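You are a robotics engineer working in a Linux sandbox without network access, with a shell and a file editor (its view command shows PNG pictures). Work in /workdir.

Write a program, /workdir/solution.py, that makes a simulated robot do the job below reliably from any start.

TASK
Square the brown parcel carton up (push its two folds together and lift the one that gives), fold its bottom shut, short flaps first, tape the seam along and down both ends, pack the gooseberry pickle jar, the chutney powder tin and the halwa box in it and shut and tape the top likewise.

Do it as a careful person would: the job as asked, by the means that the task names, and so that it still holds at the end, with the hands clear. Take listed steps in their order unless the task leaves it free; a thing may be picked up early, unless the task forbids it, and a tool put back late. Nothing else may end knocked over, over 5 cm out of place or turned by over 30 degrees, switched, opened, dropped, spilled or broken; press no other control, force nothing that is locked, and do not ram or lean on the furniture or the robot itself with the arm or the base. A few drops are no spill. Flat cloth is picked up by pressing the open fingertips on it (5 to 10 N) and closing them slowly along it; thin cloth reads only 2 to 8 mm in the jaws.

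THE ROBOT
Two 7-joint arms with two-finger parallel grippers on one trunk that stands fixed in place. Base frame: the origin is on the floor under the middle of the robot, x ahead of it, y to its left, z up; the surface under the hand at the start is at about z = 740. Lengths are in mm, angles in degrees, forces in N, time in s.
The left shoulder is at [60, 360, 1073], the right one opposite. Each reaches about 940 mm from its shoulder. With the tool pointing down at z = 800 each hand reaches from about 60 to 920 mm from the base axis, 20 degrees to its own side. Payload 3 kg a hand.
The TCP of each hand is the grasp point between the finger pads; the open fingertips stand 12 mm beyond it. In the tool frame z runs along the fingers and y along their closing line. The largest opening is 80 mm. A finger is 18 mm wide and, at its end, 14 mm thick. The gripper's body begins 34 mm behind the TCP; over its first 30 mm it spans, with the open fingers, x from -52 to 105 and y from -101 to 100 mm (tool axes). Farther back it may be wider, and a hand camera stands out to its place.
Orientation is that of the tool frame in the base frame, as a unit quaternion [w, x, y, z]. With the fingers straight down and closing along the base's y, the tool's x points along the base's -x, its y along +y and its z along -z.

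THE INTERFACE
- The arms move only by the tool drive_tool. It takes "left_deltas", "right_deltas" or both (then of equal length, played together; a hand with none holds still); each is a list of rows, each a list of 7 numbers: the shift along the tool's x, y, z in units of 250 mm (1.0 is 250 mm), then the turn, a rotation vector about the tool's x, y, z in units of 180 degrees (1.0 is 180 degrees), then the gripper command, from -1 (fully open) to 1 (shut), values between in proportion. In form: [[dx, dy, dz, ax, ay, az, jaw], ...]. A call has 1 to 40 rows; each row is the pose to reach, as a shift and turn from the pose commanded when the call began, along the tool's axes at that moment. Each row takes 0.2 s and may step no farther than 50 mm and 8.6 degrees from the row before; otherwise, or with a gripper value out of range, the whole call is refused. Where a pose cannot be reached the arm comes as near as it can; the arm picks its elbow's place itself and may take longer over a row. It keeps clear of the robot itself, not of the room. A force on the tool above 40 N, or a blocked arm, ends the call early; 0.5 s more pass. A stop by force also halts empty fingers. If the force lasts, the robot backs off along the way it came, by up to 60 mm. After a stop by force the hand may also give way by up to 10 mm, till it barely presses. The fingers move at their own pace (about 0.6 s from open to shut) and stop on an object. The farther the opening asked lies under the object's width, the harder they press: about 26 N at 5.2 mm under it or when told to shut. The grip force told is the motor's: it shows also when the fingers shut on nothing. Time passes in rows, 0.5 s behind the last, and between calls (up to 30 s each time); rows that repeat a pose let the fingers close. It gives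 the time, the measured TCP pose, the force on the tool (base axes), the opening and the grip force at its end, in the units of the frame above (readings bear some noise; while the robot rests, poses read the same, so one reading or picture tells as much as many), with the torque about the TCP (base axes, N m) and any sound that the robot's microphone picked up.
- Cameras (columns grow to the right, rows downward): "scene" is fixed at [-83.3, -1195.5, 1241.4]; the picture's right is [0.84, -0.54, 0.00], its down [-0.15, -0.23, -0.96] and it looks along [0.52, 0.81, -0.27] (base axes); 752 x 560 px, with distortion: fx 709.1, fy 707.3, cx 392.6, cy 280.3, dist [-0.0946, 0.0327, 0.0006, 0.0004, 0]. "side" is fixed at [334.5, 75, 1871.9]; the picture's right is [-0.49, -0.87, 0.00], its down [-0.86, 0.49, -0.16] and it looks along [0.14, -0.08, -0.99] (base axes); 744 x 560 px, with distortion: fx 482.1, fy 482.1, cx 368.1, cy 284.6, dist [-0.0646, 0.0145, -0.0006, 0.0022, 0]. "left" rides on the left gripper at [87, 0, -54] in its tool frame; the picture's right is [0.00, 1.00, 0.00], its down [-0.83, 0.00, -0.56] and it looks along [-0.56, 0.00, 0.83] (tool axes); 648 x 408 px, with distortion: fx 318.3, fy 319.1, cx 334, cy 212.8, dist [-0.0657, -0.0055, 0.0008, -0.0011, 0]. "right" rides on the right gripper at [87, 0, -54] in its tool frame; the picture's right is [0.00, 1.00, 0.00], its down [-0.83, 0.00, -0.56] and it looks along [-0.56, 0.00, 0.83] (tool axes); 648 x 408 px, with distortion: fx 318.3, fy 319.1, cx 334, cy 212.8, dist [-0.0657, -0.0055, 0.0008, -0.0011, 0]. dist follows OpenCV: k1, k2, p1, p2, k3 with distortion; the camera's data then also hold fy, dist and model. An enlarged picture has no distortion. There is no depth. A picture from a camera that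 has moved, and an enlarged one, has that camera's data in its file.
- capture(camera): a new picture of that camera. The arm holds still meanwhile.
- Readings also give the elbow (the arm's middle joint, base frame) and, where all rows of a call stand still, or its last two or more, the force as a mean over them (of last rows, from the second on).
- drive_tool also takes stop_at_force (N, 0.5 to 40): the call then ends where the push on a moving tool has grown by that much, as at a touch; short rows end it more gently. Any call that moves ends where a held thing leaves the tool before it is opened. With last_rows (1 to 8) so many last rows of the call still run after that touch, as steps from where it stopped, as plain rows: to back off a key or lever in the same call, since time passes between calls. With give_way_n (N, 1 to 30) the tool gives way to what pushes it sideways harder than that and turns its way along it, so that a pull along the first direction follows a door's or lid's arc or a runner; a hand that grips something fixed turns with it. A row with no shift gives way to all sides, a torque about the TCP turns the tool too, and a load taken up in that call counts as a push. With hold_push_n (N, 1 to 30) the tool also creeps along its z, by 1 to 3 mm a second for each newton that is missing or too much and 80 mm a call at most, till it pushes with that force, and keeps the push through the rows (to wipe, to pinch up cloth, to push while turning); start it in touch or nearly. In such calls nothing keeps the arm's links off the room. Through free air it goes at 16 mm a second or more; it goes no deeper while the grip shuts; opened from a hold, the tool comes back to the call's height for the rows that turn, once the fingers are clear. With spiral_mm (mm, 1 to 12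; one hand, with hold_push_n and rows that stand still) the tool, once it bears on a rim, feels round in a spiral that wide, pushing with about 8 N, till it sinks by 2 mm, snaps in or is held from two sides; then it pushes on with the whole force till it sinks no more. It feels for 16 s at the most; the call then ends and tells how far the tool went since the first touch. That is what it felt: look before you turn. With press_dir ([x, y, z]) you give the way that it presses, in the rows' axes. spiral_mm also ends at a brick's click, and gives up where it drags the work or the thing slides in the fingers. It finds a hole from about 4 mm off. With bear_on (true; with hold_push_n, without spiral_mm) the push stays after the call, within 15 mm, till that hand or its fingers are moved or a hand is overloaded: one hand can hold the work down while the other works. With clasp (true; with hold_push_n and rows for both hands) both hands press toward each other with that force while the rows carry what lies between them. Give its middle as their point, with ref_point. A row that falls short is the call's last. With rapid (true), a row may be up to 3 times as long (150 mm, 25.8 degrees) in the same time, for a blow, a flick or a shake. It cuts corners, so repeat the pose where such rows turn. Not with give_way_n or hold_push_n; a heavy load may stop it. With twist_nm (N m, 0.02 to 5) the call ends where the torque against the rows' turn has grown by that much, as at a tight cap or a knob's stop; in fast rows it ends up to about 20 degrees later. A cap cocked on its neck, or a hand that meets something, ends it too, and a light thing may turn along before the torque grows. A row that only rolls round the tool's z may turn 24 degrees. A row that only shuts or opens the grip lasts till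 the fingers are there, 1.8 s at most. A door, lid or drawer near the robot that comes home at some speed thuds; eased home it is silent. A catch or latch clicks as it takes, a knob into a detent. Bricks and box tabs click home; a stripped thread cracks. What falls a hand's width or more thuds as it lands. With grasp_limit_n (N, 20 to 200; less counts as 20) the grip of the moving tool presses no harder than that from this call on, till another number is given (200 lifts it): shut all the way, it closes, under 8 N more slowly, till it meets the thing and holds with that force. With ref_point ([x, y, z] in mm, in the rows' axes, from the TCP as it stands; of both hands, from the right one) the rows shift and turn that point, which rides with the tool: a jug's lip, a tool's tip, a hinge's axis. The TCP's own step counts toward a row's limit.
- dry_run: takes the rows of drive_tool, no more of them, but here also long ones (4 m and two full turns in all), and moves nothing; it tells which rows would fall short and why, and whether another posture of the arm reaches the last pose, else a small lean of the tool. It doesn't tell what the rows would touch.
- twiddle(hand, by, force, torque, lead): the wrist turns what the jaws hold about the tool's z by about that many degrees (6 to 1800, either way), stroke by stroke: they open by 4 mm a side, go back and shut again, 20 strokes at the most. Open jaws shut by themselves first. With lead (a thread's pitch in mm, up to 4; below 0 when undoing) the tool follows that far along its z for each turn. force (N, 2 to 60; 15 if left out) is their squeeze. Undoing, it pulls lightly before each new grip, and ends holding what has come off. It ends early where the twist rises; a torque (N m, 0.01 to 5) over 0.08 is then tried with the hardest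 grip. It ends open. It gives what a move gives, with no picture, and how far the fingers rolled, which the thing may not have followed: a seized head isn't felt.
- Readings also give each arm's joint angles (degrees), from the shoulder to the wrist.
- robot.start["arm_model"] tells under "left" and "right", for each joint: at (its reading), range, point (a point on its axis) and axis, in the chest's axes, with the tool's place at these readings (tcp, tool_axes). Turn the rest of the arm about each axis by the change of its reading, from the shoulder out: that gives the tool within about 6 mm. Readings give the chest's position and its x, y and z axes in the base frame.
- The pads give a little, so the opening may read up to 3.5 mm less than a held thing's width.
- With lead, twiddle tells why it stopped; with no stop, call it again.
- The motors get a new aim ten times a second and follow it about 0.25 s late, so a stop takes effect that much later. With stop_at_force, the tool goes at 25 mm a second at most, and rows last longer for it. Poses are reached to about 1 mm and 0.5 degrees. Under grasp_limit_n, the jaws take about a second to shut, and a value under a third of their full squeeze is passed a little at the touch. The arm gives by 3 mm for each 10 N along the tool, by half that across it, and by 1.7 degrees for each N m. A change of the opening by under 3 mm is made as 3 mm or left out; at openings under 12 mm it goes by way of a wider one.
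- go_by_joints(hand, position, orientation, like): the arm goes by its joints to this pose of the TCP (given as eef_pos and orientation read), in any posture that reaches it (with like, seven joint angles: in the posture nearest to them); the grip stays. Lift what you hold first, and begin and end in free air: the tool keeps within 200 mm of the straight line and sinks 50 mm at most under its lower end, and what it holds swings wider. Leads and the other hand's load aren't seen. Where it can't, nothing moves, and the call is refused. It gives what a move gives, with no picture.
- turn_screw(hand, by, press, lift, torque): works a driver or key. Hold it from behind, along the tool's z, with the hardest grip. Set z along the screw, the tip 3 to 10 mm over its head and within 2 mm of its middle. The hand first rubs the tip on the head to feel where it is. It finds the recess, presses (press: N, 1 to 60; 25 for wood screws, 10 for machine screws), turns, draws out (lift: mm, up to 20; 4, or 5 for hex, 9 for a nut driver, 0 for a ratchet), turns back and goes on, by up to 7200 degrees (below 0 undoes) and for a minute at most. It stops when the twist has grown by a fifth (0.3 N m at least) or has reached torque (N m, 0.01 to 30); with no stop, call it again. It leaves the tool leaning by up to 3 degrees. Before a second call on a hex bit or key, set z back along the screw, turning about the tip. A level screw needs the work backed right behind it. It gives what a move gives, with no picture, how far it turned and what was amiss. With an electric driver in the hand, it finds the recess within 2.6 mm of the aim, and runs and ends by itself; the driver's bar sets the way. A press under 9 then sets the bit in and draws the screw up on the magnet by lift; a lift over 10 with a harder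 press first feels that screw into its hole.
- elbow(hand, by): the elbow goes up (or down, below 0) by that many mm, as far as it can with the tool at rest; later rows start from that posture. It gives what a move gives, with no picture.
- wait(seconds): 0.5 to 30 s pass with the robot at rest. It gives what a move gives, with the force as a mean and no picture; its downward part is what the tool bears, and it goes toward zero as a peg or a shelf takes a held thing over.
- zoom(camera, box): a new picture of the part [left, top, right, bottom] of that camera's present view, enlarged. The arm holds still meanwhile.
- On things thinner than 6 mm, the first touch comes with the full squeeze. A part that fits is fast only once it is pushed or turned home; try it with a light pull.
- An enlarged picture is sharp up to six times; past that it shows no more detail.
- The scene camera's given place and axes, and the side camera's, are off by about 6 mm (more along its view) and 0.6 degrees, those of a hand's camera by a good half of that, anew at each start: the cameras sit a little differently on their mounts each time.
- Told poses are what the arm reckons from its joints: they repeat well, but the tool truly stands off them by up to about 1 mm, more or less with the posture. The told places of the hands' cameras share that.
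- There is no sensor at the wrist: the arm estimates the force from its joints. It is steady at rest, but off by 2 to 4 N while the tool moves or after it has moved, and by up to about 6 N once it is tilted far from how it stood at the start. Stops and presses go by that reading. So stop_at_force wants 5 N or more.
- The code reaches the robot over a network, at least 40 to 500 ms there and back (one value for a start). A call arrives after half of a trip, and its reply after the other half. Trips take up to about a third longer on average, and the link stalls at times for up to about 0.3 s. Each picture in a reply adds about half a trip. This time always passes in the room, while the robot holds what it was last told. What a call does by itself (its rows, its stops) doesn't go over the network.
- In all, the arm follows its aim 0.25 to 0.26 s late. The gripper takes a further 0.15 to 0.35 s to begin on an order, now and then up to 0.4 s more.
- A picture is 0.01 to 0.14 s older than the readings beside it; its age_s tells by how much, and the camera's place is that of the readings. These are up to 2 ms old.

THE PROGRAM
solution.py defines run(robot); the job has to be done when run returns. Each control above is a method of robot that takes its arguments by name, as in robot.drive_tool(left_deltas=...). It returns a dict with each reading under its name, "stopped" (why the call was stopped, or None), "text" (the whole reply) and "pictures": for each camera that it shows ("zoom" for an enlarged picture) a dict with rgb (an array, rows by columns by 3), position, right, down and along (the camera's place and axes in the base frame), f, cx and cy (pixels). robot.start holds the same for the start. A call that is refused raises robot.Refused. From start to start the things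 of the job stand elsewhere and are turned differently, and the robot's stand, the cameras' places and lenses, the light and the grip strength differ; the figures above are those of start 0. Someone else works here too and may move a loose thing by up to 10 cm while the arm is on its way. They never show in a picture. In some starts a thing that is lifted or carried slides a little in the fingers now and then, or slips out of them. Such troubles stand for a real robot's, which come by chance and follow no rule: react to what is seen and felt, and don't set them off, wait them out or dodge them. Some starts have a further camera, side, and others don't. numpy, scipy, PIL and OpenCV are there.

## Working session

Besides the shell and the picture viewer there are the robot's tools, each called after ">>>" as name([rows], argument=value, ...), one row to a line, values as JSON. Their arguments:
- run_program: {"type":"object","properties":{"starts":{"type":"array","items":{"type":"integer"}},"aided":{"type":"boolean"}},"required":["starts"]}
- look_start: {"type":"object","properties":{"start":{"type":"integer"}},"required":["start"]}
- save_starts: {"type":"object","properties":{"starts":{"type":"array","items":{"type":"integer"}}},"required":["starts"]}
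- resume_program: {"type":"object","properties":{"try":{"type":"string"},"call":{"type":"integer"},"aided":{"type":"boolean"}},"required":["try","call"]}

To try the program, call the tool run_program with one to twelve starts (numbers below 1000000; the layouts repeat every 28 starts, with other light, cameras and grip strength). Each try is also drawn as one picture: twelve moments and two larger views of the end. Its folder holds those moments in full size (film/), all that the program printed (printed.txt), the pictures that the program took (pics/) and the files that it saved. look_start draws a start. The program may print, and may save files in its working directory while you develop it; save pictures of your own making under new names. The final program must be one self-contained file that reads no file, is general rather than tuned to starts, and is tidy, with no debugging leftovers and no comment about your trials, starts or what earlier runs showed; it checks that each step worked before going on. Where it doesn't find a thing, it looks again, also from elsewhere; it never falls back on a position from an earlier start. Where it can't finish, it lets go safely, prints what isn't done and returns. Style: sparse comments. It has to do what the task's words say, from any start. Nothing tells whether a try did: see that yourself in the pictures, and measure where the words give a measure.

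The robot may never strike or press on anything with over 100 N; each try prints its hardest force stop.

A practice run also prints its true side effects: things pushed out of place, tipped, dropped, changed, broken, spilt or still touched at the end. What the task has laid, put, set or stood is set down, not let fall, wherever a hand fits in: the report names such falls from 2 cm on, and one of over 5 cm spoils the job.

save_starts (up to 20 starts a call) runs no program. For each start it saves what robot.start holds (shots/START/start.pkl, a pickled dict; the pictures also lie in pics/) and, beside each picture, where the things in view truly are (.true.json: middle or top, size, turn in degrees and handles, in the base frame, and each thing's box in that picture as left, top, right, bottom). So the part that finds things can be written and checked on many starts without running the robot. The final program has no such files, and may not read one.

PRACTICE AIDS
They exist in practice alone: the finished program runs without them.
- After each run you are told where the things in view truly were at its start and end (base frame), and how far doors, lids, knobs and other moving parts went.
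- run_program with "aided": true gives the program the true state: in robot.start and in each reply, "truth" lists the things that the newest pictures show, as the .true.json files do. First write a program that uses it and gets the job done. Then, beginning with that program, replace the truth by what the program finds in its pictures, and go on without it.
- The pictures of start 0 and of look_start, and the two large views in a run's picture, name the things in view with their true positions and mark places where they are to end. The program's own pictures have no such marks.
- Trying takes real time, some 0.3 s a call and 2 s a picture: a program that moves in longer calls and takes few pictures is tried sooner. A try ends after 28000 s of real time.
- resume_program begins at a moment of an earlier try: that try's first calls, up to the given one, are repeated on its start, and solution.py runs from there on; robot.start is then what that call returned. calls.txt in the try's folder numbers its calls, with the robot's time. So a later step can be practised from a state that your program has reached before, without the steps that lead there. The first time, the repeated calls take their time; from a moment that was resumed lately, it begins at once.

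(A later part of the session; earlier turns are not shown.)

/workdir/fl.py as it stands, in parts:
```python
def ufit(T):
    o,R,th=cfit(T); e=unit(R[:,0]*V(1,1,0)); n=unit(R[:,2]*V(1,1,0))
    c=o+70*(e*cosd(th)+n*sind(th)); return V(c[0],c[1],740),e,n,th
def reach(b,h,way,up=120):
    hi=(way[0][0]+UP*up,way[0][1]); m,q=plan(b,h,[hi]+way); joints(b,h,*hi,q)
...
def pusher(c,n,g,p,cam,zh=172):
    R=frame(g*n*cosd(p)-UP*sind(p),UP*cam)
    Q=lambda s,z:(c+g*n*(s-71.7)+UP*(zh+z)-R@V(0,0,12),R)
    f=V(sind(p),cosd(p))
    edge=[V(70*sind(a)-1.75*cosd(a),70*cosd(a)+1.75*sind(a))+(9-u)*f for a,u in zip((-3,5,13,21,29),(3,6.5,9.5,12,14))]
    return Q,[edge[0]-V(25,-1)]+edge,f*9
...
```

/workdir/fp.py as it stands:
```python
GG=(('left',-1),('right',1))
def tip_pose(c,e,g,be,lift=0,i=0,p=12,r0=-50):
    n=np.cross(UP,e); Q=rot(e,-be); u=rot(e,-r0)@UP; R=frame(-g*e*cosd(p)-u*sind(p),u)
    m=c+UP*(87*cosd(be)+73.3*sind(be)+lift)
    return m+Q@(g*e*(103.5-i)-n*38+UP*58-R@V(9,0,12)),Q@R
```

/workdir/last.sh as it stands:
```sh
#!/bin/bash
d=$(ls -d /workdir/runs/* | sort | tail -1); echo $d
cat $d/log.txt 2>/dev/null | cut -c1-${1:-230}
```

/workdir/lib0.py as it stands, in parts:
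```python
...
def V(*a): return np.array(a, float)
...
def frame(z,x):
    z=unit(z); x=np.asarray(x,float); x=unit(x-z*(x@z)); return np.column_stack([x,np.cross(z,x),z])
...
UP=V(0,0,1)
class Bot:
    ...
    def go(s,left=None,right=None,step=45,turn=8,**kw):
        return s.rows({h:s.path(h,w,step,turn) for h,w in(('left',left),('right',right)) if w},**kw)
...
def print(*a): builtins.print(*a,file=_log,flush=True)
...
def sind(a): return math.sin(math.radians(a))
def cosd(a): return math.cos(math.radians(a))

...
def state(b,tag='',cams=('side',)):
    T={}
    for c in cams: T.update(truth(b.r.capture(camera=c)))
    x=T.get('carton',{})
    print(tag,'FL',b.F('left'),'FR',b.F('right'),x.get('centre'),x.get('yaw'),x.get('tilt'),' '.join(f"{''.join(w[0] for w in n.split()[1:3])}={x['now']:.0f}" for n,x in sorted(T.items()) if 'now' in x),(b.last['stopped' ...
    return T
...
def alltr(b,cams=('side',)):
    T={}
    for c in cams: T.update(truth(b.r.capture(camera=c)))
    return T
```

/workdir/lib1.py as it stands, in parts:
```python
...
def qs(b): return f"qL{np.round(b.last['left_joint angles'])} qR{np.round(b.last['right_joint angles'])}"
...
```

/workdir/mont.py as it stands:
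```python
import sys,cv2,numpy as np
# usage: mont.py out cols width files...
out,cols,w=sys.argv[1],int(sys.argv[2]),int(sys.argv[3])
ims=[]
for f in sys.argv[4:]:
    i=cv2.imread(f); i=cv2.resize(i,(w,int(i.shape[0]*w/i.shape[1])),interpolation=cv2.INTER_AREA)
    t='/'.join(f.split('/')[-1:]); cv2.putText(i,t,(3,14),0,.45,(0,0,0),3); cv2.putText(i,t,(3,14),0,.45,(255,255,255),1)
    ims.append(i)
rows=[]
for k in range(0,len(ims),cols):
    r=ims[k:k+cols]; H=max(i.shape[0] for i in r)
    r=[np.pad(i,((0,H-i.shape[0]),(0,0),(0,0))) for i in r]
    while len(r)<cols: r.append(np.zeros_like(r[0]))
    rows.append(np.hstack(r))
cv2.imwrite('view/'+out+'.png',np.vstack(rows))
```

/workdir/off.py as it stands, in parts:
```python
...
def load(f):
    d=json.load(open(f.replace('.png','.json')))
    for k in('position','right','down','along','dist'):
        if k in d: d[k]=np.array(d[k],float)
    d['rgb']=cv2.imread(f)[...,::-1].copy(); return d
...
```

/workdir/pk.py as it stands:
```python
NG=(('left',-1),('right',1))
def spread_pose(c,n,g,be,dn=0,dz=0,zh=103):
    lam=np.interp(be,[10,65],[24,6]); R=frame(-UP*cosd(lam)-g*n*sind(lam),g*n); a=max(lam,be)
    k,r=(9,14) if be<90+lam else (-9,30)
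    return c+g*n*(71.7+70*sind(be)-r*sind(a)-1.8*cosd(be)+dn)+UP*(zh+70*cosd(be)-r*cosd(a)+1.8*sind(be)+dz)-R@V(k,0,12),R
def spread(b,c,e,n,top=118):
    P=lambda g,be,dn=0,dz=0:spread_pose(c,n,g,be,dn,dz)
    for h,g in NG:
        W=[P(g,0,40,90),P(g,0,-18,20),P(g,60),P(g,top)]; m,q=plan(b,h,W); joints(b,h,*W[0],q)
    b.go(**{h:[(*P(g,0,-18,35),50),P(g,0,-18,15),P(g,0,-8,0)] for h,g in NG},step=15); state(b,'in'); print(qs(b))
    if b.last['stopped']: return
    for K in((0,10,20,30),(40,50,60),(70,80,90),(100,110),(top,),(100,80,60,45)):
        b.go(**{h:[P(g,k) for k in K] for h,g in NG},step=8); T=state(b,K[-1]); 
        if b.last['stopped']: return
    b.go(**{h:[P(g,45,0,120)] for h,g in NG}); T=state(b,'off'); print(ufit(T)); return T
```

View /workdir/shots/21/pics/000_scene.png

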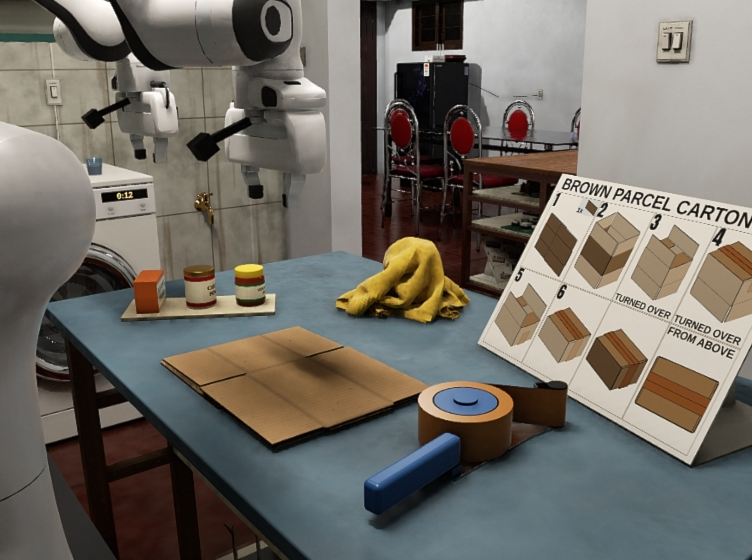

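View /workdir/view/a.png

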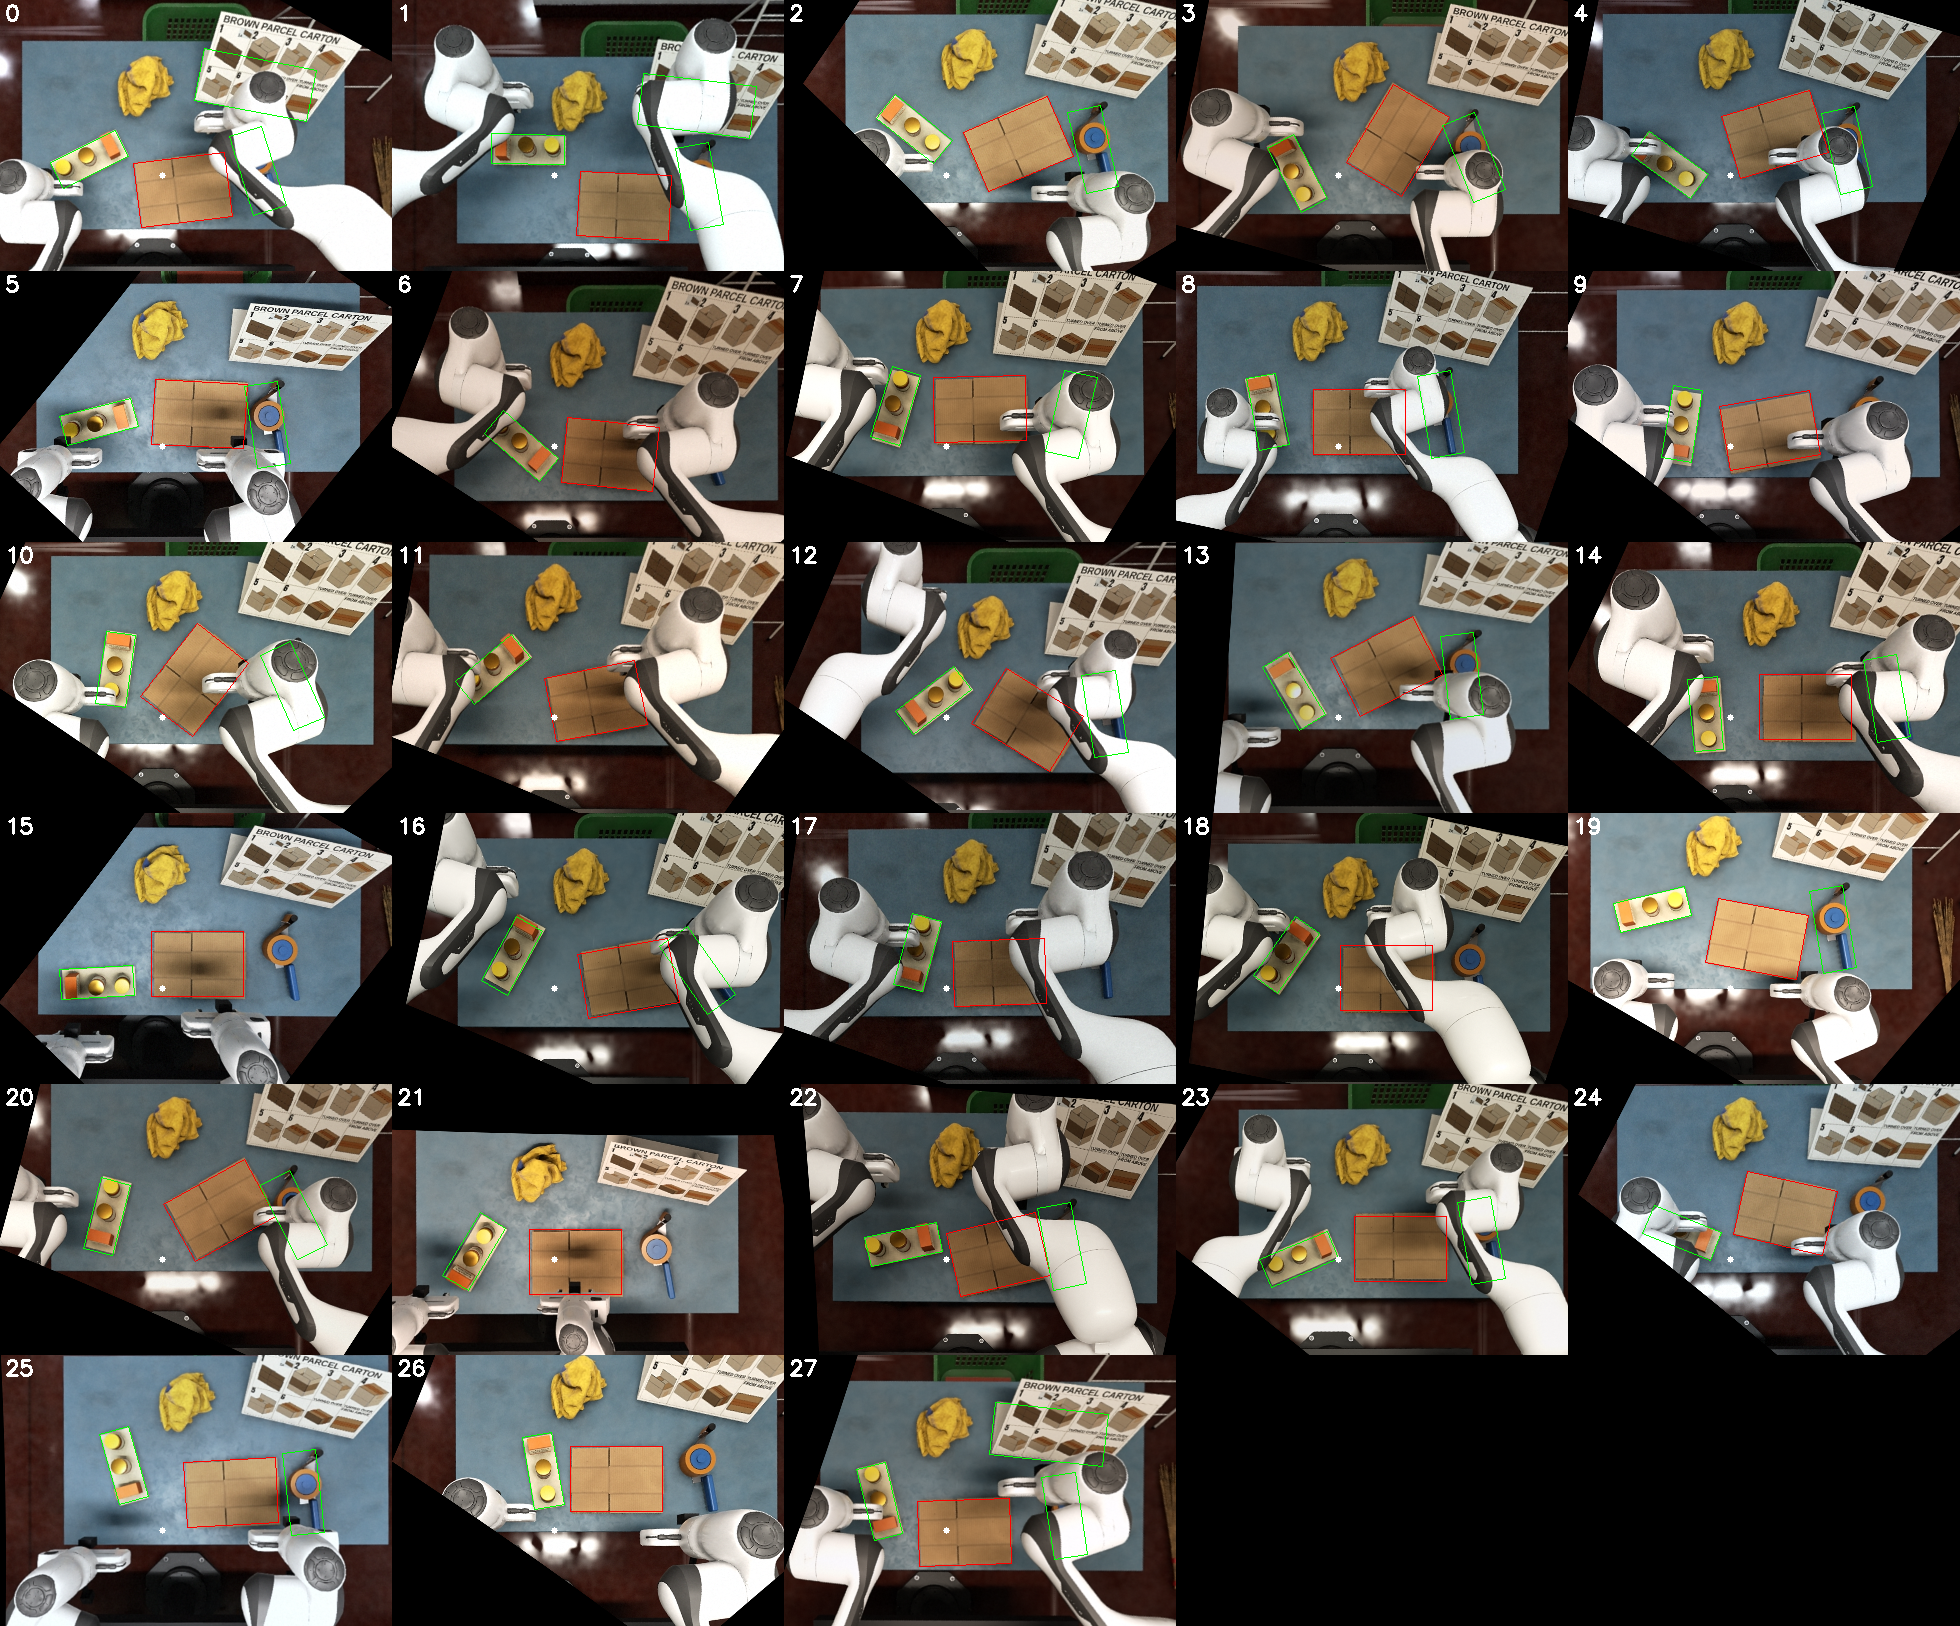

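```bash
cd /workdir; tail -3 runs/055_start21/calls.txt; cat > exp3.py <<'EOF'
def run(robot):
    b=Bot(robot); T=alltr(b); c,e,n,th=ufit(T); n=np.cross(UP,e); print(c,e,n,th); zh=99
    G={'left':-1,'right':1}; p=37
    def P(g,s,z):
        inw=-g*e; R=frame(inw*cosd(p)-UP*sind(p),UP)
        return c+g*e*(101.7-s)+UP*(zh+z)-R@V(-9,0,12),R
    for h,g in G.items(): reach(b,h,[P(g,-45,35),P(g,17,-5)],90)
    for W in(((-45,35),),((-15,35),(0,32),(17,22),(17,5)),((17,-5),),((17,30),(-5,45))):
        b.go(**{h:[(*P(g,*w),0) for w in W] for h,g in G.items()},step=6); state(b,W[-1])
        if b.last['stopped']: return
    b.go(**{h:[(b.cmd[h][0]+UP*100+g*e*150,)] for h,g in G.items()}); T=state(b,'rest'); c,e,n,th=ufit(T); n=np.cross(UP,e)
    R=frame(-UP,-n); H=lambda s,z:(c-n*28+e*s+UP*(zh+z+12),R)
    reach(b,'left',[H(0,85),H(0,-30)],100)
    b.go(left=[(*H(0,85),80)]); b.go(left=[H(0,30)],step=15); state(b,'30'); b.go(left=[H(0,-12)],step=15); state(b,'hold')
    def fold(h,g,p,cam):
        Q,E,f=pusher(c,n,g,p,cam,103)
        W=[[V(-85,12)+f],[V(-45,22)+f],[V(-25,40)+f],E[1:2],E[2:4],E[4:],[V(36,35)+f],[V(32,15)+f],[V(28,-4)+f]]
        reach(b,h,[Q(-100,60),Q(*W[0][0]),Q(*E[1]),Q(*W[-1][-1])],90)
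        b.go(**{h:[(*Q(-100,60),30)]}); print(qs(b))
        for w in W:
            b.go(**{h:[Q(*x) for x in w]},step=8); state(b,w[-1])
            if b.last['stopped']: return
        return Q,f
    r=fold('right',-1,42,-1)
    if not r: return
    b.go(left=[H(0,40),(H(0,110)[0]-n*10,),(H(0,190)[0]-n*80,)]); state(b,'left up')
    r2=fold('left',1,50,-1)
    if not r2: return
    b.go(right=[r[0](30,50),r[0](-60,120)],left=[r2[0](30,50),r2[0](-60,120)],step=15); state(b,'rest')
    b.last=b.r.wait(seconds=10); state(b,'rest')
EOF
cat lib0.py kin.py lib1.py cl.py fl.py gun.py fp.py pk.py exp3.py > solution.py
```

```text
406 474.3 s drive_tool
407 474.4 s capture
408 474.5 s capture
```

>>> resume_program(try="055_start21", call=408, aided=true)

```text
start 21: the program crashed; ended at 498 s after 20 calls; force stops 0; side effects: parcel left top is still touched; parcel right top is still touched; parcel halwa was dropped, not set down; halwa box was let fall 19 cm into its place; picture: runs/056_start21/film.png
truly, at the start (base frame, mm): brown parcel carton middle [490.0, -10.0, 742.0], turned -90.0 degrees; gooseberry pickle jar middle [606.0, 249.0, 782.0], turned 59.0 degrees; brown parcel carton inside top [445.0, -10.0, 813.0], turned -90.0 degrees; chutney powder tin middle [529.0, 295.0, 783.0], turned 59.0 degrees; halwa box middle [452.0, 341.0, 778.0], turned 59.0 degrees; brown parcel carton back wall middle [490.0, -150.0, 751.0], turned to 178.0 degrees (shut 90.0, open 0.0); brown parcel carton left wall middle [490.0, 20.0, 748.0], turned to 2.0 degrees (shut 90.0, open 0.0); brown parcel carton back bottom flap middle [404.0, -150.0, 751.0], turned to 0.0 degrees (shut 90.0, open 0.0); brown parcel carton right wall middle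 [490.0, -180.0, 744.0], turned to 2.0 degrees (shut 90.0, open 0.0); brown parcel carton front bottom flap middle [404.0, -10.0, 742.0], turned to 0.0 degrees (shut 90.0, open 0.0); brown parcel carton back top flap middle [576.0, -150.0, 751.0], turned to 0.0 degrees (shut 90.0, open 0.0); brown parcel carton left bottom flap middle [408.0, 20.0, 748.0], turned to 0.0 degrees (shut 90.0, open 0.0); brown parcel carton front top flap middle [576.0, -10.0, 742.0], turned to 0.0 degrees (shut 90.0, open 0.0); brown parcel carton right bottom flap middle [408.0, -180.0, 744.0], turned to -0.0 degrees (shut 90.0, open 0.0); brown parcel carton left top flap middle [572.0, 20.0, 748.0], turned to 0.0 degrees (shut 90.0, open 0.0); food board middle [529.0, 295.0, 744.0], turned 59.0 degrees
truly, at the end (base frame, mm): brown parcel carton middle [557.0, -109.0, 792.0], turned -98.0 degrees; gooseberry pickle jar middle [509.0, -83.0, 780.0], turned 55.0 degrees; brown parcel carton inside top [486.0, -99.0, 748.0], turned -98.0 degrees; chutney powder tin middle [473.0, -33.0, 782.0], turned 59.0 degrees; halwa box middle [455.0, 139.0, 770.0], turned 72.0 degrees; brown parcel carton back wall middle [414.0, -91.0, 792.0], turned to 91.3 degrees (shut 90.0, open 0.0); brown parcel carton right top flap middle [475.0, -167.0, 830.0], turned to 104.1 degrees (shut 90.0, open 0.0); brown parcel carton left top flap middle [496.0, -34.0, 831.0], turned to 102.7 degrees (shut 90.0, open 0.0); brown parcel carton back top flap middle [384.0, -87.0, 861.0], turned to -59.0 degrees (shut 90.0, open 0.0); brown parcel carton back bottom flap middle [450.0, -96.0, 742.0], turned to 90.2 degrees (shut 90.0, open 0.0); brown parcel carton right wall middle [470.0, -201.0, 792.0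], turned to 88.7 degrees (shut 90.0, open 0.0); brown parcel carton right bottom flap middle [475.0, -166.0, 746.0], turned to 89.8 degrees (shut 90.0, open 0.0); brown parcel carton front bottom flap middle [521.0, -104.0, 742.0], turned to 90.2 degrees (shut 90.0, open 0.0); brown parcel carton left wall middle [500.0, 1.0, 792.0], turned to 88.7 degrees (shut 90.0, open 0.0); brown parcel carton left bottom flap middle [496.0, -35.0, 746.0], turned to 89.8 degrees (shut 90.0, open 0.0); brown parcel carton front top flap middle [587.0, -114.0, 862.0], turned to -57.6 degrees (shut 90.0, open 0.0)
truly, parts that move: brown parcel carton back wall turns from 90 (shut) to 0 (open) degrees: 178 at the start, 91.3 to 178 on the way, 91.3 at the end; brown parcel carton left wall turns from 90 (shut) to 0 (open) degrees: 2 at the start, 2 to 88.7 on the way, 88.7 at the end; brown parcel carton back bottom flap turns from 90 (shut) to 0 (open) degrees: 0 at the start, 0 to 90.2 on the way, 90.2 at the end; brown parcel carton right wall turns from 90 (shut) to 0 (open) degrees: 2 at the start, 2 to 88.7 on the way, 88.7 at the end; brown parcel carton front bottom flap turns from 90 (shut) to 0 (open) degrees: 0 at the start, 0 to 90.2 on the way, 90.2 at the end; brown parcel carton back top flap turns from 90 (shut) to 0 (open) degrees: 0 at the start, -70.3 to 0 on the way, -59 at the end; brown parcel carton left bottom flap turns from 90 (shut) to 0 (open) degrees: 0 at the start, 0 to 89.9 on the way, 89.8 at the end; brown parcel carton front top flap turns from 90 (shut) to 0 (open) degrees: 0 at the start, -72.5 to 0 on the way, -57.6 at the end
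Traceback (most recent call last):
  File "solution.py", line 326, in run
    r=fold('right',-1,42,-1)
  File "solution.py", line 320, in fold
    reach(b,h,[Q(-100,60),Q(*W[0][0]),Q(*E[1]),Q(*W[-1][-1])],90)
    ~~~~~^^^^^^^^^^^^^^^^^^^^^^^^^^^^^^^^^^^^^^^^^^^^^^^^^^^^^^^^
  File "solution.py", line 224, in reach
    hi=(way[0][0]+UP*up,way[0][1]); m,q=plan(b,h,[hi]+way); joints(b,h,*hi,q)
                                                            ~~~~~~^^^^^^^^^^^
  File "solution.py", line 117, in joints
    b.last=b.r.go_by_joints(hand=h,position=[float(v) for v in p],orientation=R2q(R),**kw); b.cmd[h]=b.pose(h)
           ~~~~~~~~~~~~~~~~^^^^^^^^^^^^^^^^^^^^^^^^^^^^^^^^^^^^^^^^^^^^^^^^^^^^^^^^^^^^^^^
Refused: it found no way there; nothing moved
```

```bash
cd /workdir; ./last.sh 200
```

```text
/workdir/runs/056_start21
[ 486.5 -102.8  740. ] [-0.1 -1.  -0. ] [ 1.  -0.1  0. ] 88.7
plan left 42 [-79. -41.  93. 132.  97.  88.  50.] [-89. -52. 114. 127. 114.  84.  44.]
joints left [-79.4, -38.3, 94.1, 132.0, 95.5, 85.9, 49.4] None 0.40151707866360137
plan right 23 [-56. -18.  52. 151.  76.  71.  43.] [-46.  21.  55. 147.  80.  34.  29.]
joints right [-52.7, -15.8, 49.0, 151.1, 75.2, 69.7, 43.2] None 0.8518124223396689
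(-45, 35) FL [0.9 3.8 2.5] FR [-1.1  1.  -1.8] [558.0, -111.0, 792.0] -98.0 90 bt=-59 bw=91 fb=90 ft=-58 lb=90 lt=0 lw=89 rb=90 rt=0 rw=89 
(17, 5) FL [ 0.8 -0.5 12.4] FR [-2.7  3.6 12. ] [558.0, -111.0, 792.0] -98.0 90 bb=90 bt=-59 bw=91 fb=90 ft=-58 lb=90 lt=71 lw=89 rb=90 rt=71 rw=89 
(17, -5) FL [ 1.3  0.5 11.7] FR [-1.   2.3  8.1] [558.0, -111.0, 792.0] -98.0 90 bb=90 bt=-59 bw=91 fb=90 ft=-58 lb=90 lt=102 lw=89 rb=90 rt=104 rw=89 
(-5, 45) FL [0.6 2.1 1.1] FR [ 0.6  1.7 -0.4] [558.0, -111.0, 792.0] -98.0 90 bb=90 bt=-59 bw=91 fb=90 ft=-58 lb=90 lt=51 lw=89 rb=90 rt=52 rw=89 
rest FL [0.8 2.4 1.2] FR [0.  2.9 0.1] [558.0, -111.0, 792.0] -98.0 90 bt=-59 bw=91 ft=-58 lb=90 lt=51 lw=89 rb=90 rt=52 rw=89 
plan left 29 [-64. -59.  88. 104.  59.  84.   6.] [-69. -70. 108. 108.  76.  67.   1.]
joints left [-63.7, -56.8, 89.7, 103.7, 57.2, 82.8, 7.1] None 0.6358740289810624
30 FL [ 0.3 -0.1  3.4] FR [-0.6  1.4  0.8] [557.0, -109.0, 792.0] -98.0 90 bb=90 bt=-59 bw=91 fb=90 ft=-58 lb=90 lt=66 lw=89 rb=90 rt=65 rw=89 
hold FL [-0.1  1.1  6.6] FR [-0.8  1.7  0.7] [557.0, -109.0, 792.0] -98.0 90 bb=90 bt=-59 bw=91 fb=90 ft=-58 lb=90 lt=103 lw=89 rb=90 rt=104 rw=89 
plan right -5 [  11.   76.   27.   10.   -1.  138. -144.] [ -11.   48.   38.   94.   -2.   88. -144.]
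```

```bash
cd /workdir; cat kt8.py | head -30; python3 - <<'EOF'
import pickle,numpy as np
np.set_printoptions(precision=1,suppress=True,linewidth=200)
for s in (21,0,1,19):
    st=pickle.load(open(f'shots/{s}/start.pkl','rb'))
    print(s,st['chest position'],np.array(st['chest axes']).round(3).tolist(),st['left_eef_pos'],st['right_eef_pos'])
st=pickle.load(open('shots/21/start.pkl','rb'))
print(st.keys())
for h in('left','right'):
    m=st['arm_model'][h]; print(np.array(m['at'])); print(np.array(m['point'])); print(np.array(m['axis']).round(2).tolist()); print(m['tcp'])
EOF
python3 mont.py m 3 620 shots/{0,5,15}/pics/000_scene.png shots/{21,3,19}/pics/000_side.png
```

```text
exec(open('lib0.py').read()); print=builtins.print
for f in('kin','lib1','fp'): exec(open(f+'.py').read())
def best(h,P):
    a=ARM[h]; q0=np.array(_st[h+'_joint angles']); k=len(P)//2; res=[]
    for q in cands(a,q0,*P[k],5):
        m1,Q1=track(a,q,P[k:]); m2,Q2=track(a,q,P[:k][::-1]); res.append((min(m1,m2),Q2[-1],Q1[-1]))
    return max(res,key=lambda r:r[0]) if res else (-99,q0,q0)
if __name__=='__main__':
  for x,A0,A1s,dx in((450,255,(255,),30),(500,245,(245,),0),(545,235,(235,245),0),(595,218,(218,230,245,260),-30)):
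    for y in(-60,-180,-300):
      for A1 in A1s:
        s=''
        for h,g in(('left',-1),('right',1)):
            m,q0,q1=best(h,flip_path(V(x,y,740),A0,V(x,y,740),A1,262,g,dx,N=2)); s+=f'{h[0]} {m:.0f} {q0.round().astype(int)} {q1.round().astype(int)} '
        print(x,y,A0,A1,s)
21 [0.1, 0.2, 1072.9] [[1.0, 0.0, 0.0], [0.0, 1.0, 0.0], [0.0, 0.0, 1.0]] [477.3, 356.4, 1022.7] [478.8, -76.6, 1003.8]
0 [0.2, 0.1, 1072.9] [[1.0, 0.0, 0.0], [0.0, 1.0, 0.0], [0.0, 0.0, 1.0]] [418.5, 338.6, 989.7] [590.8, -165.8, 1003.6]
1 [0.1, 0.0, 1073.1] [[1.0, 0.0, 0.0], [0.0, 1.0, 0.0], [0.0, 0.0, 1.0]] [620.0, 118.9, 1046.1] [593.7, -335.8, 1099.4]
19 [0.0, 0.1, 1072.9] [[1.0, 0.0, 0.0], [0.0, 1.0, 0.0], [0.0, 0.0, 1.0]] [530.1, 288.7, 1026.4] [504.3, -172.9, 991.8]
dict_keys(['stopped', 'text', 't', 'left_eef_pos', 'left_orientation', 'left_ft_force', 'left_torque', 'left_grip_width', 'left_grasp_force', 'left_joint angles', 'left_elbow', 'right_eef_pos', 'right_orientation', 'right_ft_force', 'right_torque', 'right_grip_width', 'right_grasp_force', 'right_joint angles', 'right_elbow', 'chest position', 'chest axes', 'pictures', 'arm_model'])
[  1.3 -19.1  -0.8 146.7  -0.3  52.4   0.8]
[[ 60.  360.    0. ]
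 [ 60.  360.    0. ]
 [-43.2 362.3 298.7]
 [ 34.7 361.7 325.6]
 [389.3 357.5 156.7]
 [389.3 357.5 156.7]
 [477.2 356.4  49.6]]
[[0.0, 0.0, -1.0], [0.02, 1.0, 0.0], [0.33, -0.01, -0.95], [0.01, 1.0, -0.0], [-0.79, 0.01, 0.61], [0.01, 1.0, -0.0], [0.0, 0.0, 1.0]]
[477.2, 356.4, -50.4]
[ 29.6  -2.4   4.5 132.    0.2  50.4  33.9]
[[  60.  -360.     0. ]
 [  60.  -360.     0. ]
 [  48.7 -366.4  315.7]
 [ 117.  -320.2  319.1]
 [ 406.  -125.7  137.7]
 [ 406.  -125.7  137.7]
 [ 479.   -76.6   30.7]]
[[0.0, 0.0, 1.0], [-0.49, 0.87, 0.0], [-0.04, -0.02, 1.0], [-0.56, 0.83, -0.0], [0.64, 0.43, -0.64], [-0.56, 0.83, 0.0], [-0.0, 0.0, -1.0]]
[479.0, -76.5, -69.3]
```

View /workdir/view/m.png

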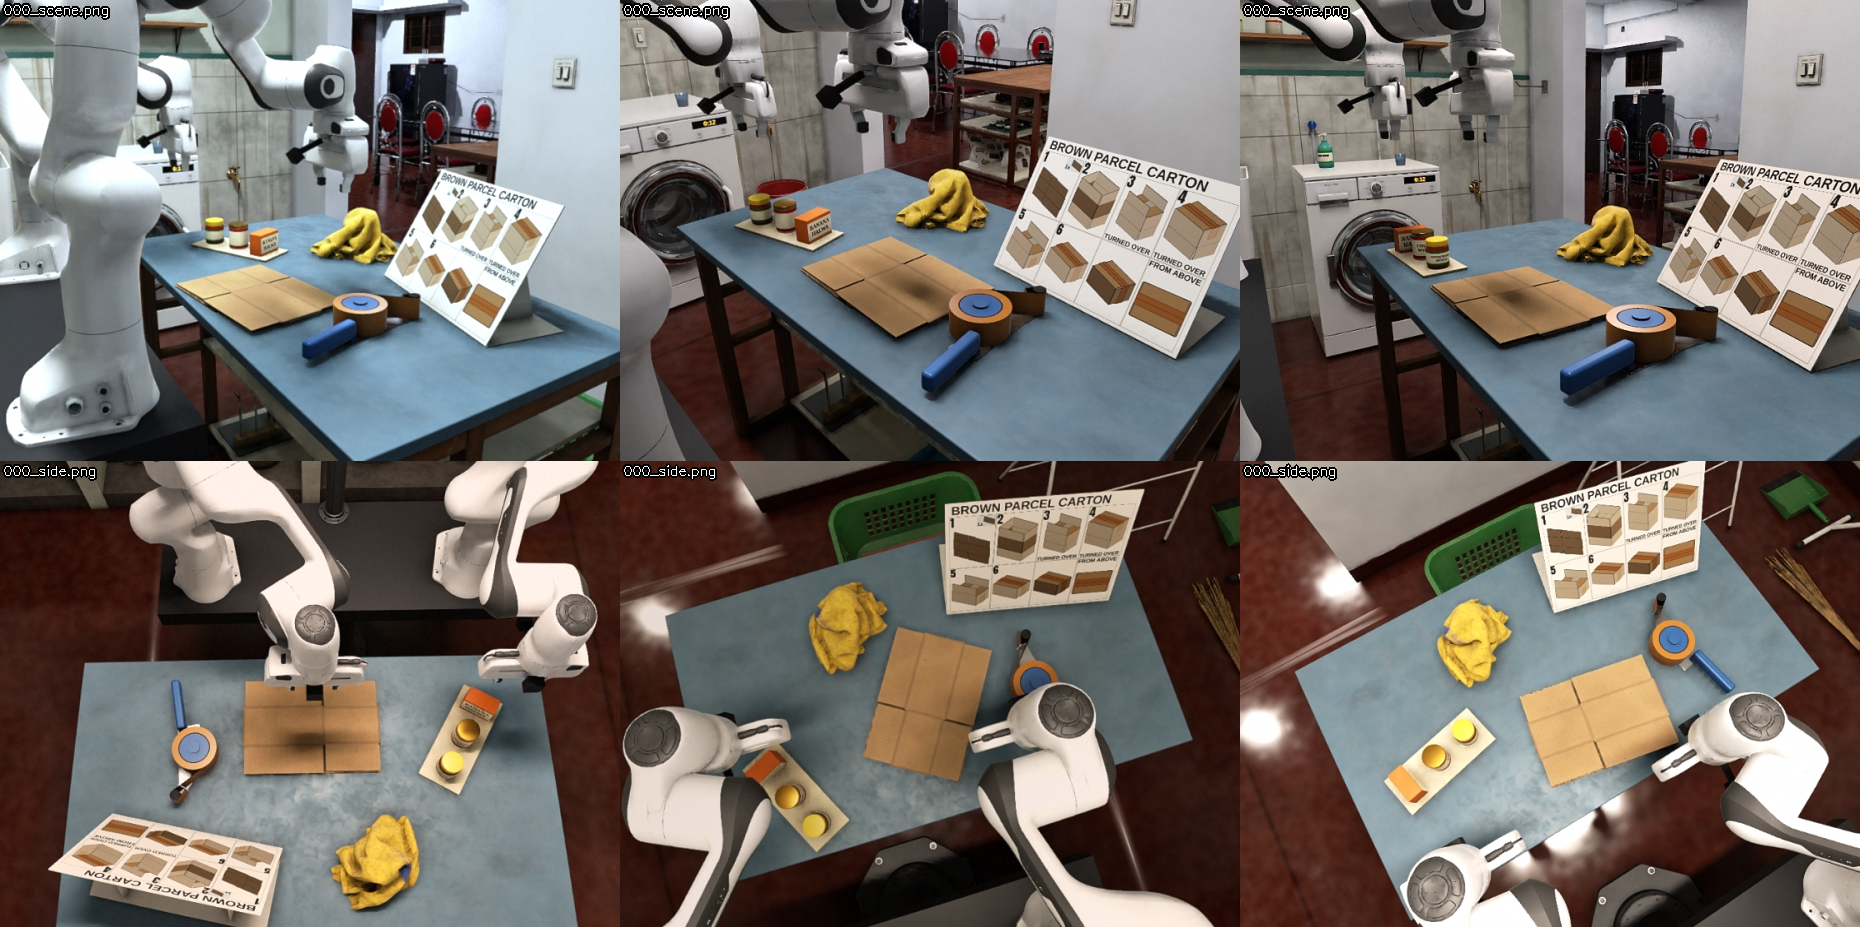

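```bash
cd /workdir; tail -22 runs/056_start21/calls.txt | tr '\n' ';'; cat > exp3.py <<'EOF'
def run(robot):
    b=Bot(robot); T=alltr(b); c,e,n,th=ufit(T); n=np.cross(UP,e); print(c,e,n,th); zh=99
    b.go(left=[(b.cmd['left'][0]+UP*120,),(b.cmd['left'][0]+UP*150+V(-60,200,0),)])
    R=frame(-UP*cosd(8)-n*sind(8),n); H=lambda s,z:(c+n*26+e*s+UP*(zh+z)-R@V(0,0,12),R)
    reach(b,'right',[H(0,85),H(0,-30)],100)
    b.go(right=[(*H(0,85),80)]); b.go(right=[H(0,30)],step=15); state(b,'30'); b.go(right=[H(0,-12)],step=15); state(b,'hold'); print(qs(b))
    def PP(g,be,r,lam,dn=0,dz=0):
        R=frame(-UP*cosd(lam)-g*n*sind(lam),g*n)
        s=r*sind(be)-1.8*cosd(be); z=r*cosd(be)+1.8*sind(be)
        return c+g*n*(71.7-s+dn)+UP*(103+z+dz)-R@V(-9,0,12),R
    def fold(h,g,lam,first):
        W=[[PP(g,-58,70,15,12,-14)],[PP(g,-40,70,15,0,-14),PP(g,-20,70,15,0,-14)],[PP(g,0,56,lam*.7)],[PP(g,20,54,lam),PP(g,40,50,lam)],[PP(g,60,45,lam),PP(g,75,40,lam)],[PP(g,90,36,lam,0,-4)]]
        if first: reach(b,h,[W[0][0],W[2][0],W[-1][0]],130)
        b.go(**{h:[(*PP(g,-58,70,15,12,70),30)]}); print(qs(b))
        for w in W:
            b.go(**{h:w},step=8); state(b,h)
            if b.last['stopped']: return
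        print(qs(b)); return 1
    if not fold('left',-1,40,1): return
    b.go(right=[H(0,40),(H(0,130)[0]+n*30,)]); state(b,'right up')
    if not fold('right',1,20,0): return
    b.go(right=[PP(1,60,45,20),PP(1,40,45,20,20,80)],left=[PP(-1,60,45,40),PP(-1,40,45,40,20,80)],step=15); state(b,'rest')
    b.last=b.r.wait(seconds=10); state(b,'rest')
EOF
cat lib0.py kin.py lib1.py cl.py fl.py gun.py fp.py pk.py exp3.py > solution.py
```

```text
406 469.7 s drive_tool;407 469.8 s capture;408 470.0 s capture;409 470.1 s capture;410 472.0 s go_by_joints;411 478.1 s go_by_joints;412 481.9 s drive_tool;413 482.0 s capture;414 485.7 s drive_tool;415 485.8 s capture;416 486.8 s drive_tool;417 486.9 s capture;418 489.7 s drive_tool;419 489.8 s capture;420 491.5 s drive_tool;421 491.6 s capture;422 493.3 s go_by_joints;423 494.6 s drive_tool;424 496.0 s drive_tool;425 496.1 s capture;426 497.4 s drive_tool;427 497.5 s capture;
```

>>> resume_program(try="056_start21", call=428, aided=true)

```text
refused: call: 1 to 427 in that try
```

```bash
cd /workdir; ./last.sh 200
```

```text
/workdir/runs/056_start21
[ 486.5 -102.8  740. ] [-0.1 -1.  -0. ] [ 1.  -0.1  0. ] 88.7
plan left 42 [-79. -41.  93. 132.  97.  88.  50.] [-89. -52. 114. 127. 114.  84.  44.]
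joints left [-79.4, -38.3, 94.1, 132.0, 95.5, 85.9, 49.4] None 0.40151707866360137
plan right 23 [-56. -18.  52. 151.  76.  71.  43.] [-46.  21.  55. 147.  80.  34.  29.]
joints right [-52.7, -15.8, 49.0, 151.1, 75.2, 69.7, 43.2] None 0.8518124223396689
(-45, 35) FL [0.9 3.8 2.5] FR [-1.1  1.  -1.8] [558.0, -111.0, 792.0] -98.0 90 bt=-59 bw=91 fb=90 ft=-58 lb=90 lt=0 lw=89 rb=90 rt=0 rw=89 
(17, 5) FL [ 0.8 -0.5 12.4] FR [-2.7  3.6 12. ] [558.0, -111.0, 792.0] -98.0 90 bb=90 bt=-59 bw=91 fb=90 ft=-58 lb=90 lt=71 lw=89 rb=90 rt=71 rw=89 
(17, -5) FL [ 1.3  0.5 11.7] FR [-1.   2.3  8.1] [558.0, -111.0, 792.0] -98.0 90 bb=90 bt=-59 bw=91 fb=90 ft=-58 lb=90 lt=102 lw=89 rb=90 rt=104 rw=89 
(-5, 45) FL [0.6 2.1 1.1] FR [ 0.6  1.7 -0.4] [558.0, -111.0, 792.0] -98.0 90 bb=90 bt=-59 bw=91 fb=90 ft=-58 lb=90 lt=51 lw=89 rb=90 rt=52 rw=89 
rest FL [0.8 2.4 1.2] FR [0.  2.9 0.1] [558.0, -111.0, 792.0] -98.0 90 bt=-59 bw=91 ft=-58 lb=90 lt=51 lw=89 rb=90 rt=52 rw=89 
plan left 29 [-64. -59.  88. 104.  59.  84.   6.] [-69. -70. 108. 108.  76.  67.   1.]
joints left [-63.7, -56.8, 89.7, 103.7, 57.2, 82.8, 7.1] None 0.6358740289810624
30 FL [ 0.3 -0.1  3.4] FR [-0.6  1.4  0.8] [557.0, -109.0, 792.0] -98.0 90 bb=90 bt=-59 bw=91 fb=90 ft=-58 lb=90 lt=66 lw=89 rb=90 rt=65 rw=89 
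hold FL [-0.1  1.1  6.6] FR [-0.8  1.7  0.7] [557.0, -109.0, 792.0] -98.0 90 bb=90 bt=-59 bw=91 fb=90 ft=-58 lb=90 lt=103 lw=89 rb=90 rt=104 rw=89 
plan right -5 [  11.   76.   27.   10.   -1.  138. -144.] [ -11.   48.   38.   94.   -2.   88. -144.]
```

>>> resume_program(try="056_start21", call=421, aided=true)

```text
start 21: the program ran to its end; ended at 508 s after 12 calls; force stops 1, the hardest at 62 N; side effects: parcel left top is still touched; parcel right top is still touched; parcel front top is still touched; parcel halwa was dropped, not set down; halwa box was let fall 19 cm into its place; picture: runs/057_start21/film.png
truly, at the start (base frame, mm): brown parcel carton middle [490.0, -10.0, 742.0], turned -90.0 degrees; gooseberry pickle jar middle [606.0, 249.0, 782.0], turned 59.0 degrees; brown parcel carton inside top [445.0, -10.0, 813.0], turned -90.0 degrees; chutney powder tin middle [529.0, 295.0, 783.0], turned 59.0 degrees; halwa box middle [452.0, 341.0, 778.0], turned 59.0 degrees; brown parcel carton back wall middle [490.0, -150.0, 751.0], turned to 178.0 degrees (shut 90.0, open 0.0); brown parcel carton left wall middle [490.0, 20.0, 748.0], turned to 2.0 degrees (shut 90.0, open 0.0); brown parcel carton back bottom flap middle [404.0, -150.0, 751.0], turned to 0.0 degrees (shut 90.0, open 0.0); brown parcel carton right wall middle [490.0, -180.0, 744.0], turned to 2.0 degrees (shut 90.0, open 0.0); brown parcel carton front bottom flap middle [404.0, -10.0, 742.0], turned to 0.0 degrees (shut 90.0, open 0.0); brown parcel carton back top flap middle [576.0, -150.0, 751.0], turned to 0.0 degrees (shut 90.0, open 0.0); brown parcel carton left bottom flap middle [408.0, 20.0, 748.0], turned to 0.0 degrees (shut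 90.0, open 0.0); brown parcel carton front top flap middle [576.0, -10.0, 742.0], turned to 0.0 degrees (shut 90.0, open 0.0); brown parcel carton right bottom flap middle [408.0, -180.0, 744.0], turned to -0.0 degrees (shut 90.0, open 0.0); brown parcel carton left top flap middle [572.0, 20.0, 748.0], turned to 0.0 degrees (shut 90.0, open 0.0); food board middle [529.0, 295.0, 744.0], turned 59.0 degrees
truly, at the end (base frame, mm): brown parcel carton middle [560.0, -110.0, 792.0], turned -97.0 degrees; gooseberry pickle jar middle [512.0, -84.0, 780.0], turned 57.0 degrees; brown parcel carton inside top [489.0, -101.0, 748.0], turned -97.0 degrees; chutney powder tin middle [474.0, -35.0, 782.0], turned 60.0 degrees; halwa box middle [455.0, 139.0, 770.0], turned 72.0 degrees; brown parcel carton right top flap middle [480.0, -169.0, 831.0], turned to 102.9 degrees (shut 90.0, open 0.0); brown parcel carton left top flap middle [497.0, -36.0, 832.0], turned to 101.5 degrees (shut 90.0, open 0.0); brown parcel carton front top flap middle [590.0, -113.0, 862.0], turned to -58.4 degrees (shut 90.0, open 0.0); brown parcel carton front bottom flap middle [524.0, -105.0, 742.0], turned to 90.1 degrees (shut 90.0, open 0.0); brown parcel carton back wall middle [417.0, -95.0, 792.0], turned to 91.3 degrees (shut 90.0, open 0.0); brown parcel carton right wall middle [476.0, -203.0, 792.0], turned to 88.7 degrees (shut 90.0, open 0.0); brown parcel carton left wall middle [501.0, -1.0, 792.0], turned to 88.7 degrees (shut 90.0, open 0.0); brown parcel carton back bottom flap middle [452.0, -99.0, 742.0], turned to 90.1 degrees (shut 90.0, open 0.0); brown parcel carton right bottom flap middle [480.0, -168.0, 746.0], turned to 89.8 degrees (shut 90.0, open 0.0);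 brown parcel carton left bottom flap middle [497.0, -37.0, 746.0], turned to 89.8 degrees (shut 90.0, open 0.0); brown parcel carton back top flap middle [387.0, -91.0, 861.0], turned to -59.0 degrees (shut 90.0, open 0.0)
truly, parts that move: brown parcel carton back wall turns from 90 (shut) to 0 (open) degrees: 178 at the start, 91.3 to 178 on the way, 91.3 at the end; brown parcel carton left wall turns from 90 (shut) to 0 (open) degrees: 2 at the start, 2 to 88.7 on the way, 88.7 at the end; brown parcel carton back bottom flap turns from 90 (shut) to 0 (open) degrees: 0 at the start, 0 to 90.2 on the way, 90.1 at the end; brown parcel carton right wall turns from 90 (shut) to 0 (open) degrees: 2 at the start, 2 to 88.7 on the way, 88.7 at the end; brown parcel carton front bottom flap turns from 90 (shut) to 0 (open) degrees: 0 at the start, 0 to 90.2 on the way, 90.1 at the end; brown parcel carton back top flap turns from 90 (shut) to 0 (open) degrees: 0 at the start, -59 to 0 on the way, -59 at the end; brown parcel carton left bottom flap turns from 90 (shut) to 0 (open) degrees: 0 at the start, 0 to 89.8 on the way, 89.8 at the end; brown parcel carton front top flap turns from 90 (shut) to 0 (open) degrees: 0 at the start, -59.7 to 0 on the way, -58.4 at the end
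```

```bash
cd /workdir; ./last.sh 200
```

```text
/workdir/runs/057_start21
[ 486.5 -102.9  740. ] [-0.1 -1.  -0. ] [ 1.  -0.1  0. ] 88.7
plan right 46 [ -28.    2.   56.  122.    4.   64. -146.] [ -14.   30.   40.  128.  -24.   38. -129.]
joints right [-24.6, 1.5, 52.6, 121.6, 3.7, 64.0, -146.2] None 0.5368893679356331
30 FL [2.3 2.6 0.9] FR [ 1.2 -0.5  3.5] [559.0, -109.0, 792.0] -97.0 90 bb=90 bt=-59 bw=91 fb=90 ft=-58 lb=90 lt=68 lw=89 rb=90 rt=66 rw=89 
hold FL [2.5 1.7 1.1] FR [-0.2  1.1  7.7] [559.0, -109.0, 792.0] -97.0 90 bb=90 bt=-59 bw=91 fb=90 ft=-60 lb=90 lt=103 lw=89 rb=90 rt=104 rw=89 
qL[-85. -29.  53. 128.  57. 114.  41.] qR[ -14.   26.   41.  128.  -20.   40. -131.]
plan left 27 [-28. -54.  83. 132.  53.  56.  17.] [-51. -72. 115. 124.  85.  20.   4.]
joints left [-36.9, -43.7, 76.2, 117.9, 49.4, 84.6, -5.8] stopped (left hand): the force on the tool passed its limit at 62 N (the readings are from after the stop); the commanded pose is now the meas
SHORT t: 506.9
left_eef_pos: [329.8, -82.9, 1082.8]
left_orientation: [-0.048, 0.244, 0.968, -0.044]
left_ft_force: [-1.5, 0.8, 2.2]
left_torque: [-0.13, 0.04, 0.04]
left_grip_width: 30.0
left_grasp_force: 0.1
left_joint angles: [-36.3, -44.5, 76.0, 118.9, 49.9, 83.3, -5.5]
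left_elbow: [-60.1, 173.0, 1311.9]
left hand out of reach, approached as far as the arm can: row 1 (row 1: the arm would meet the o
qL[-36. -44.  76. 119.  50.  83.  -6.] qR[ -14.   26.   41.  128.  -20.   39. -131.]
SHORT t: 507.7
left_eef_pos: [329.8, -82.9, 1082.8]
left_orientation: [-0.048, 0.244, 0.968, -0.044]
left_ft_force: [-1.6, 0.7, 2.2]
left_torque: [-0.11, 0.04, 0.04]
left_grip_width: 30.0
left_grasp_force: 0.0
left_joint angles: [-36.3, -44.5, 76.0, 118.9, 49.9, 83.3, -5.5]
left_elbow: [-60.1, 173.0, 1311.9]
left hand out of reach, approached as far as the arm can: row 1 (row 1: the arm would meet the o
left FL [-1.6  0.7  2.2] FR [0.  0.8 4.4] [560.0, -110.0, 792.0] -97.0 90 bb=90 bt=-59 bw=91 fb=90 ft=-58 lb=90 lt=102 lw=89 rb=90 rt=103 rw=89 short left
```

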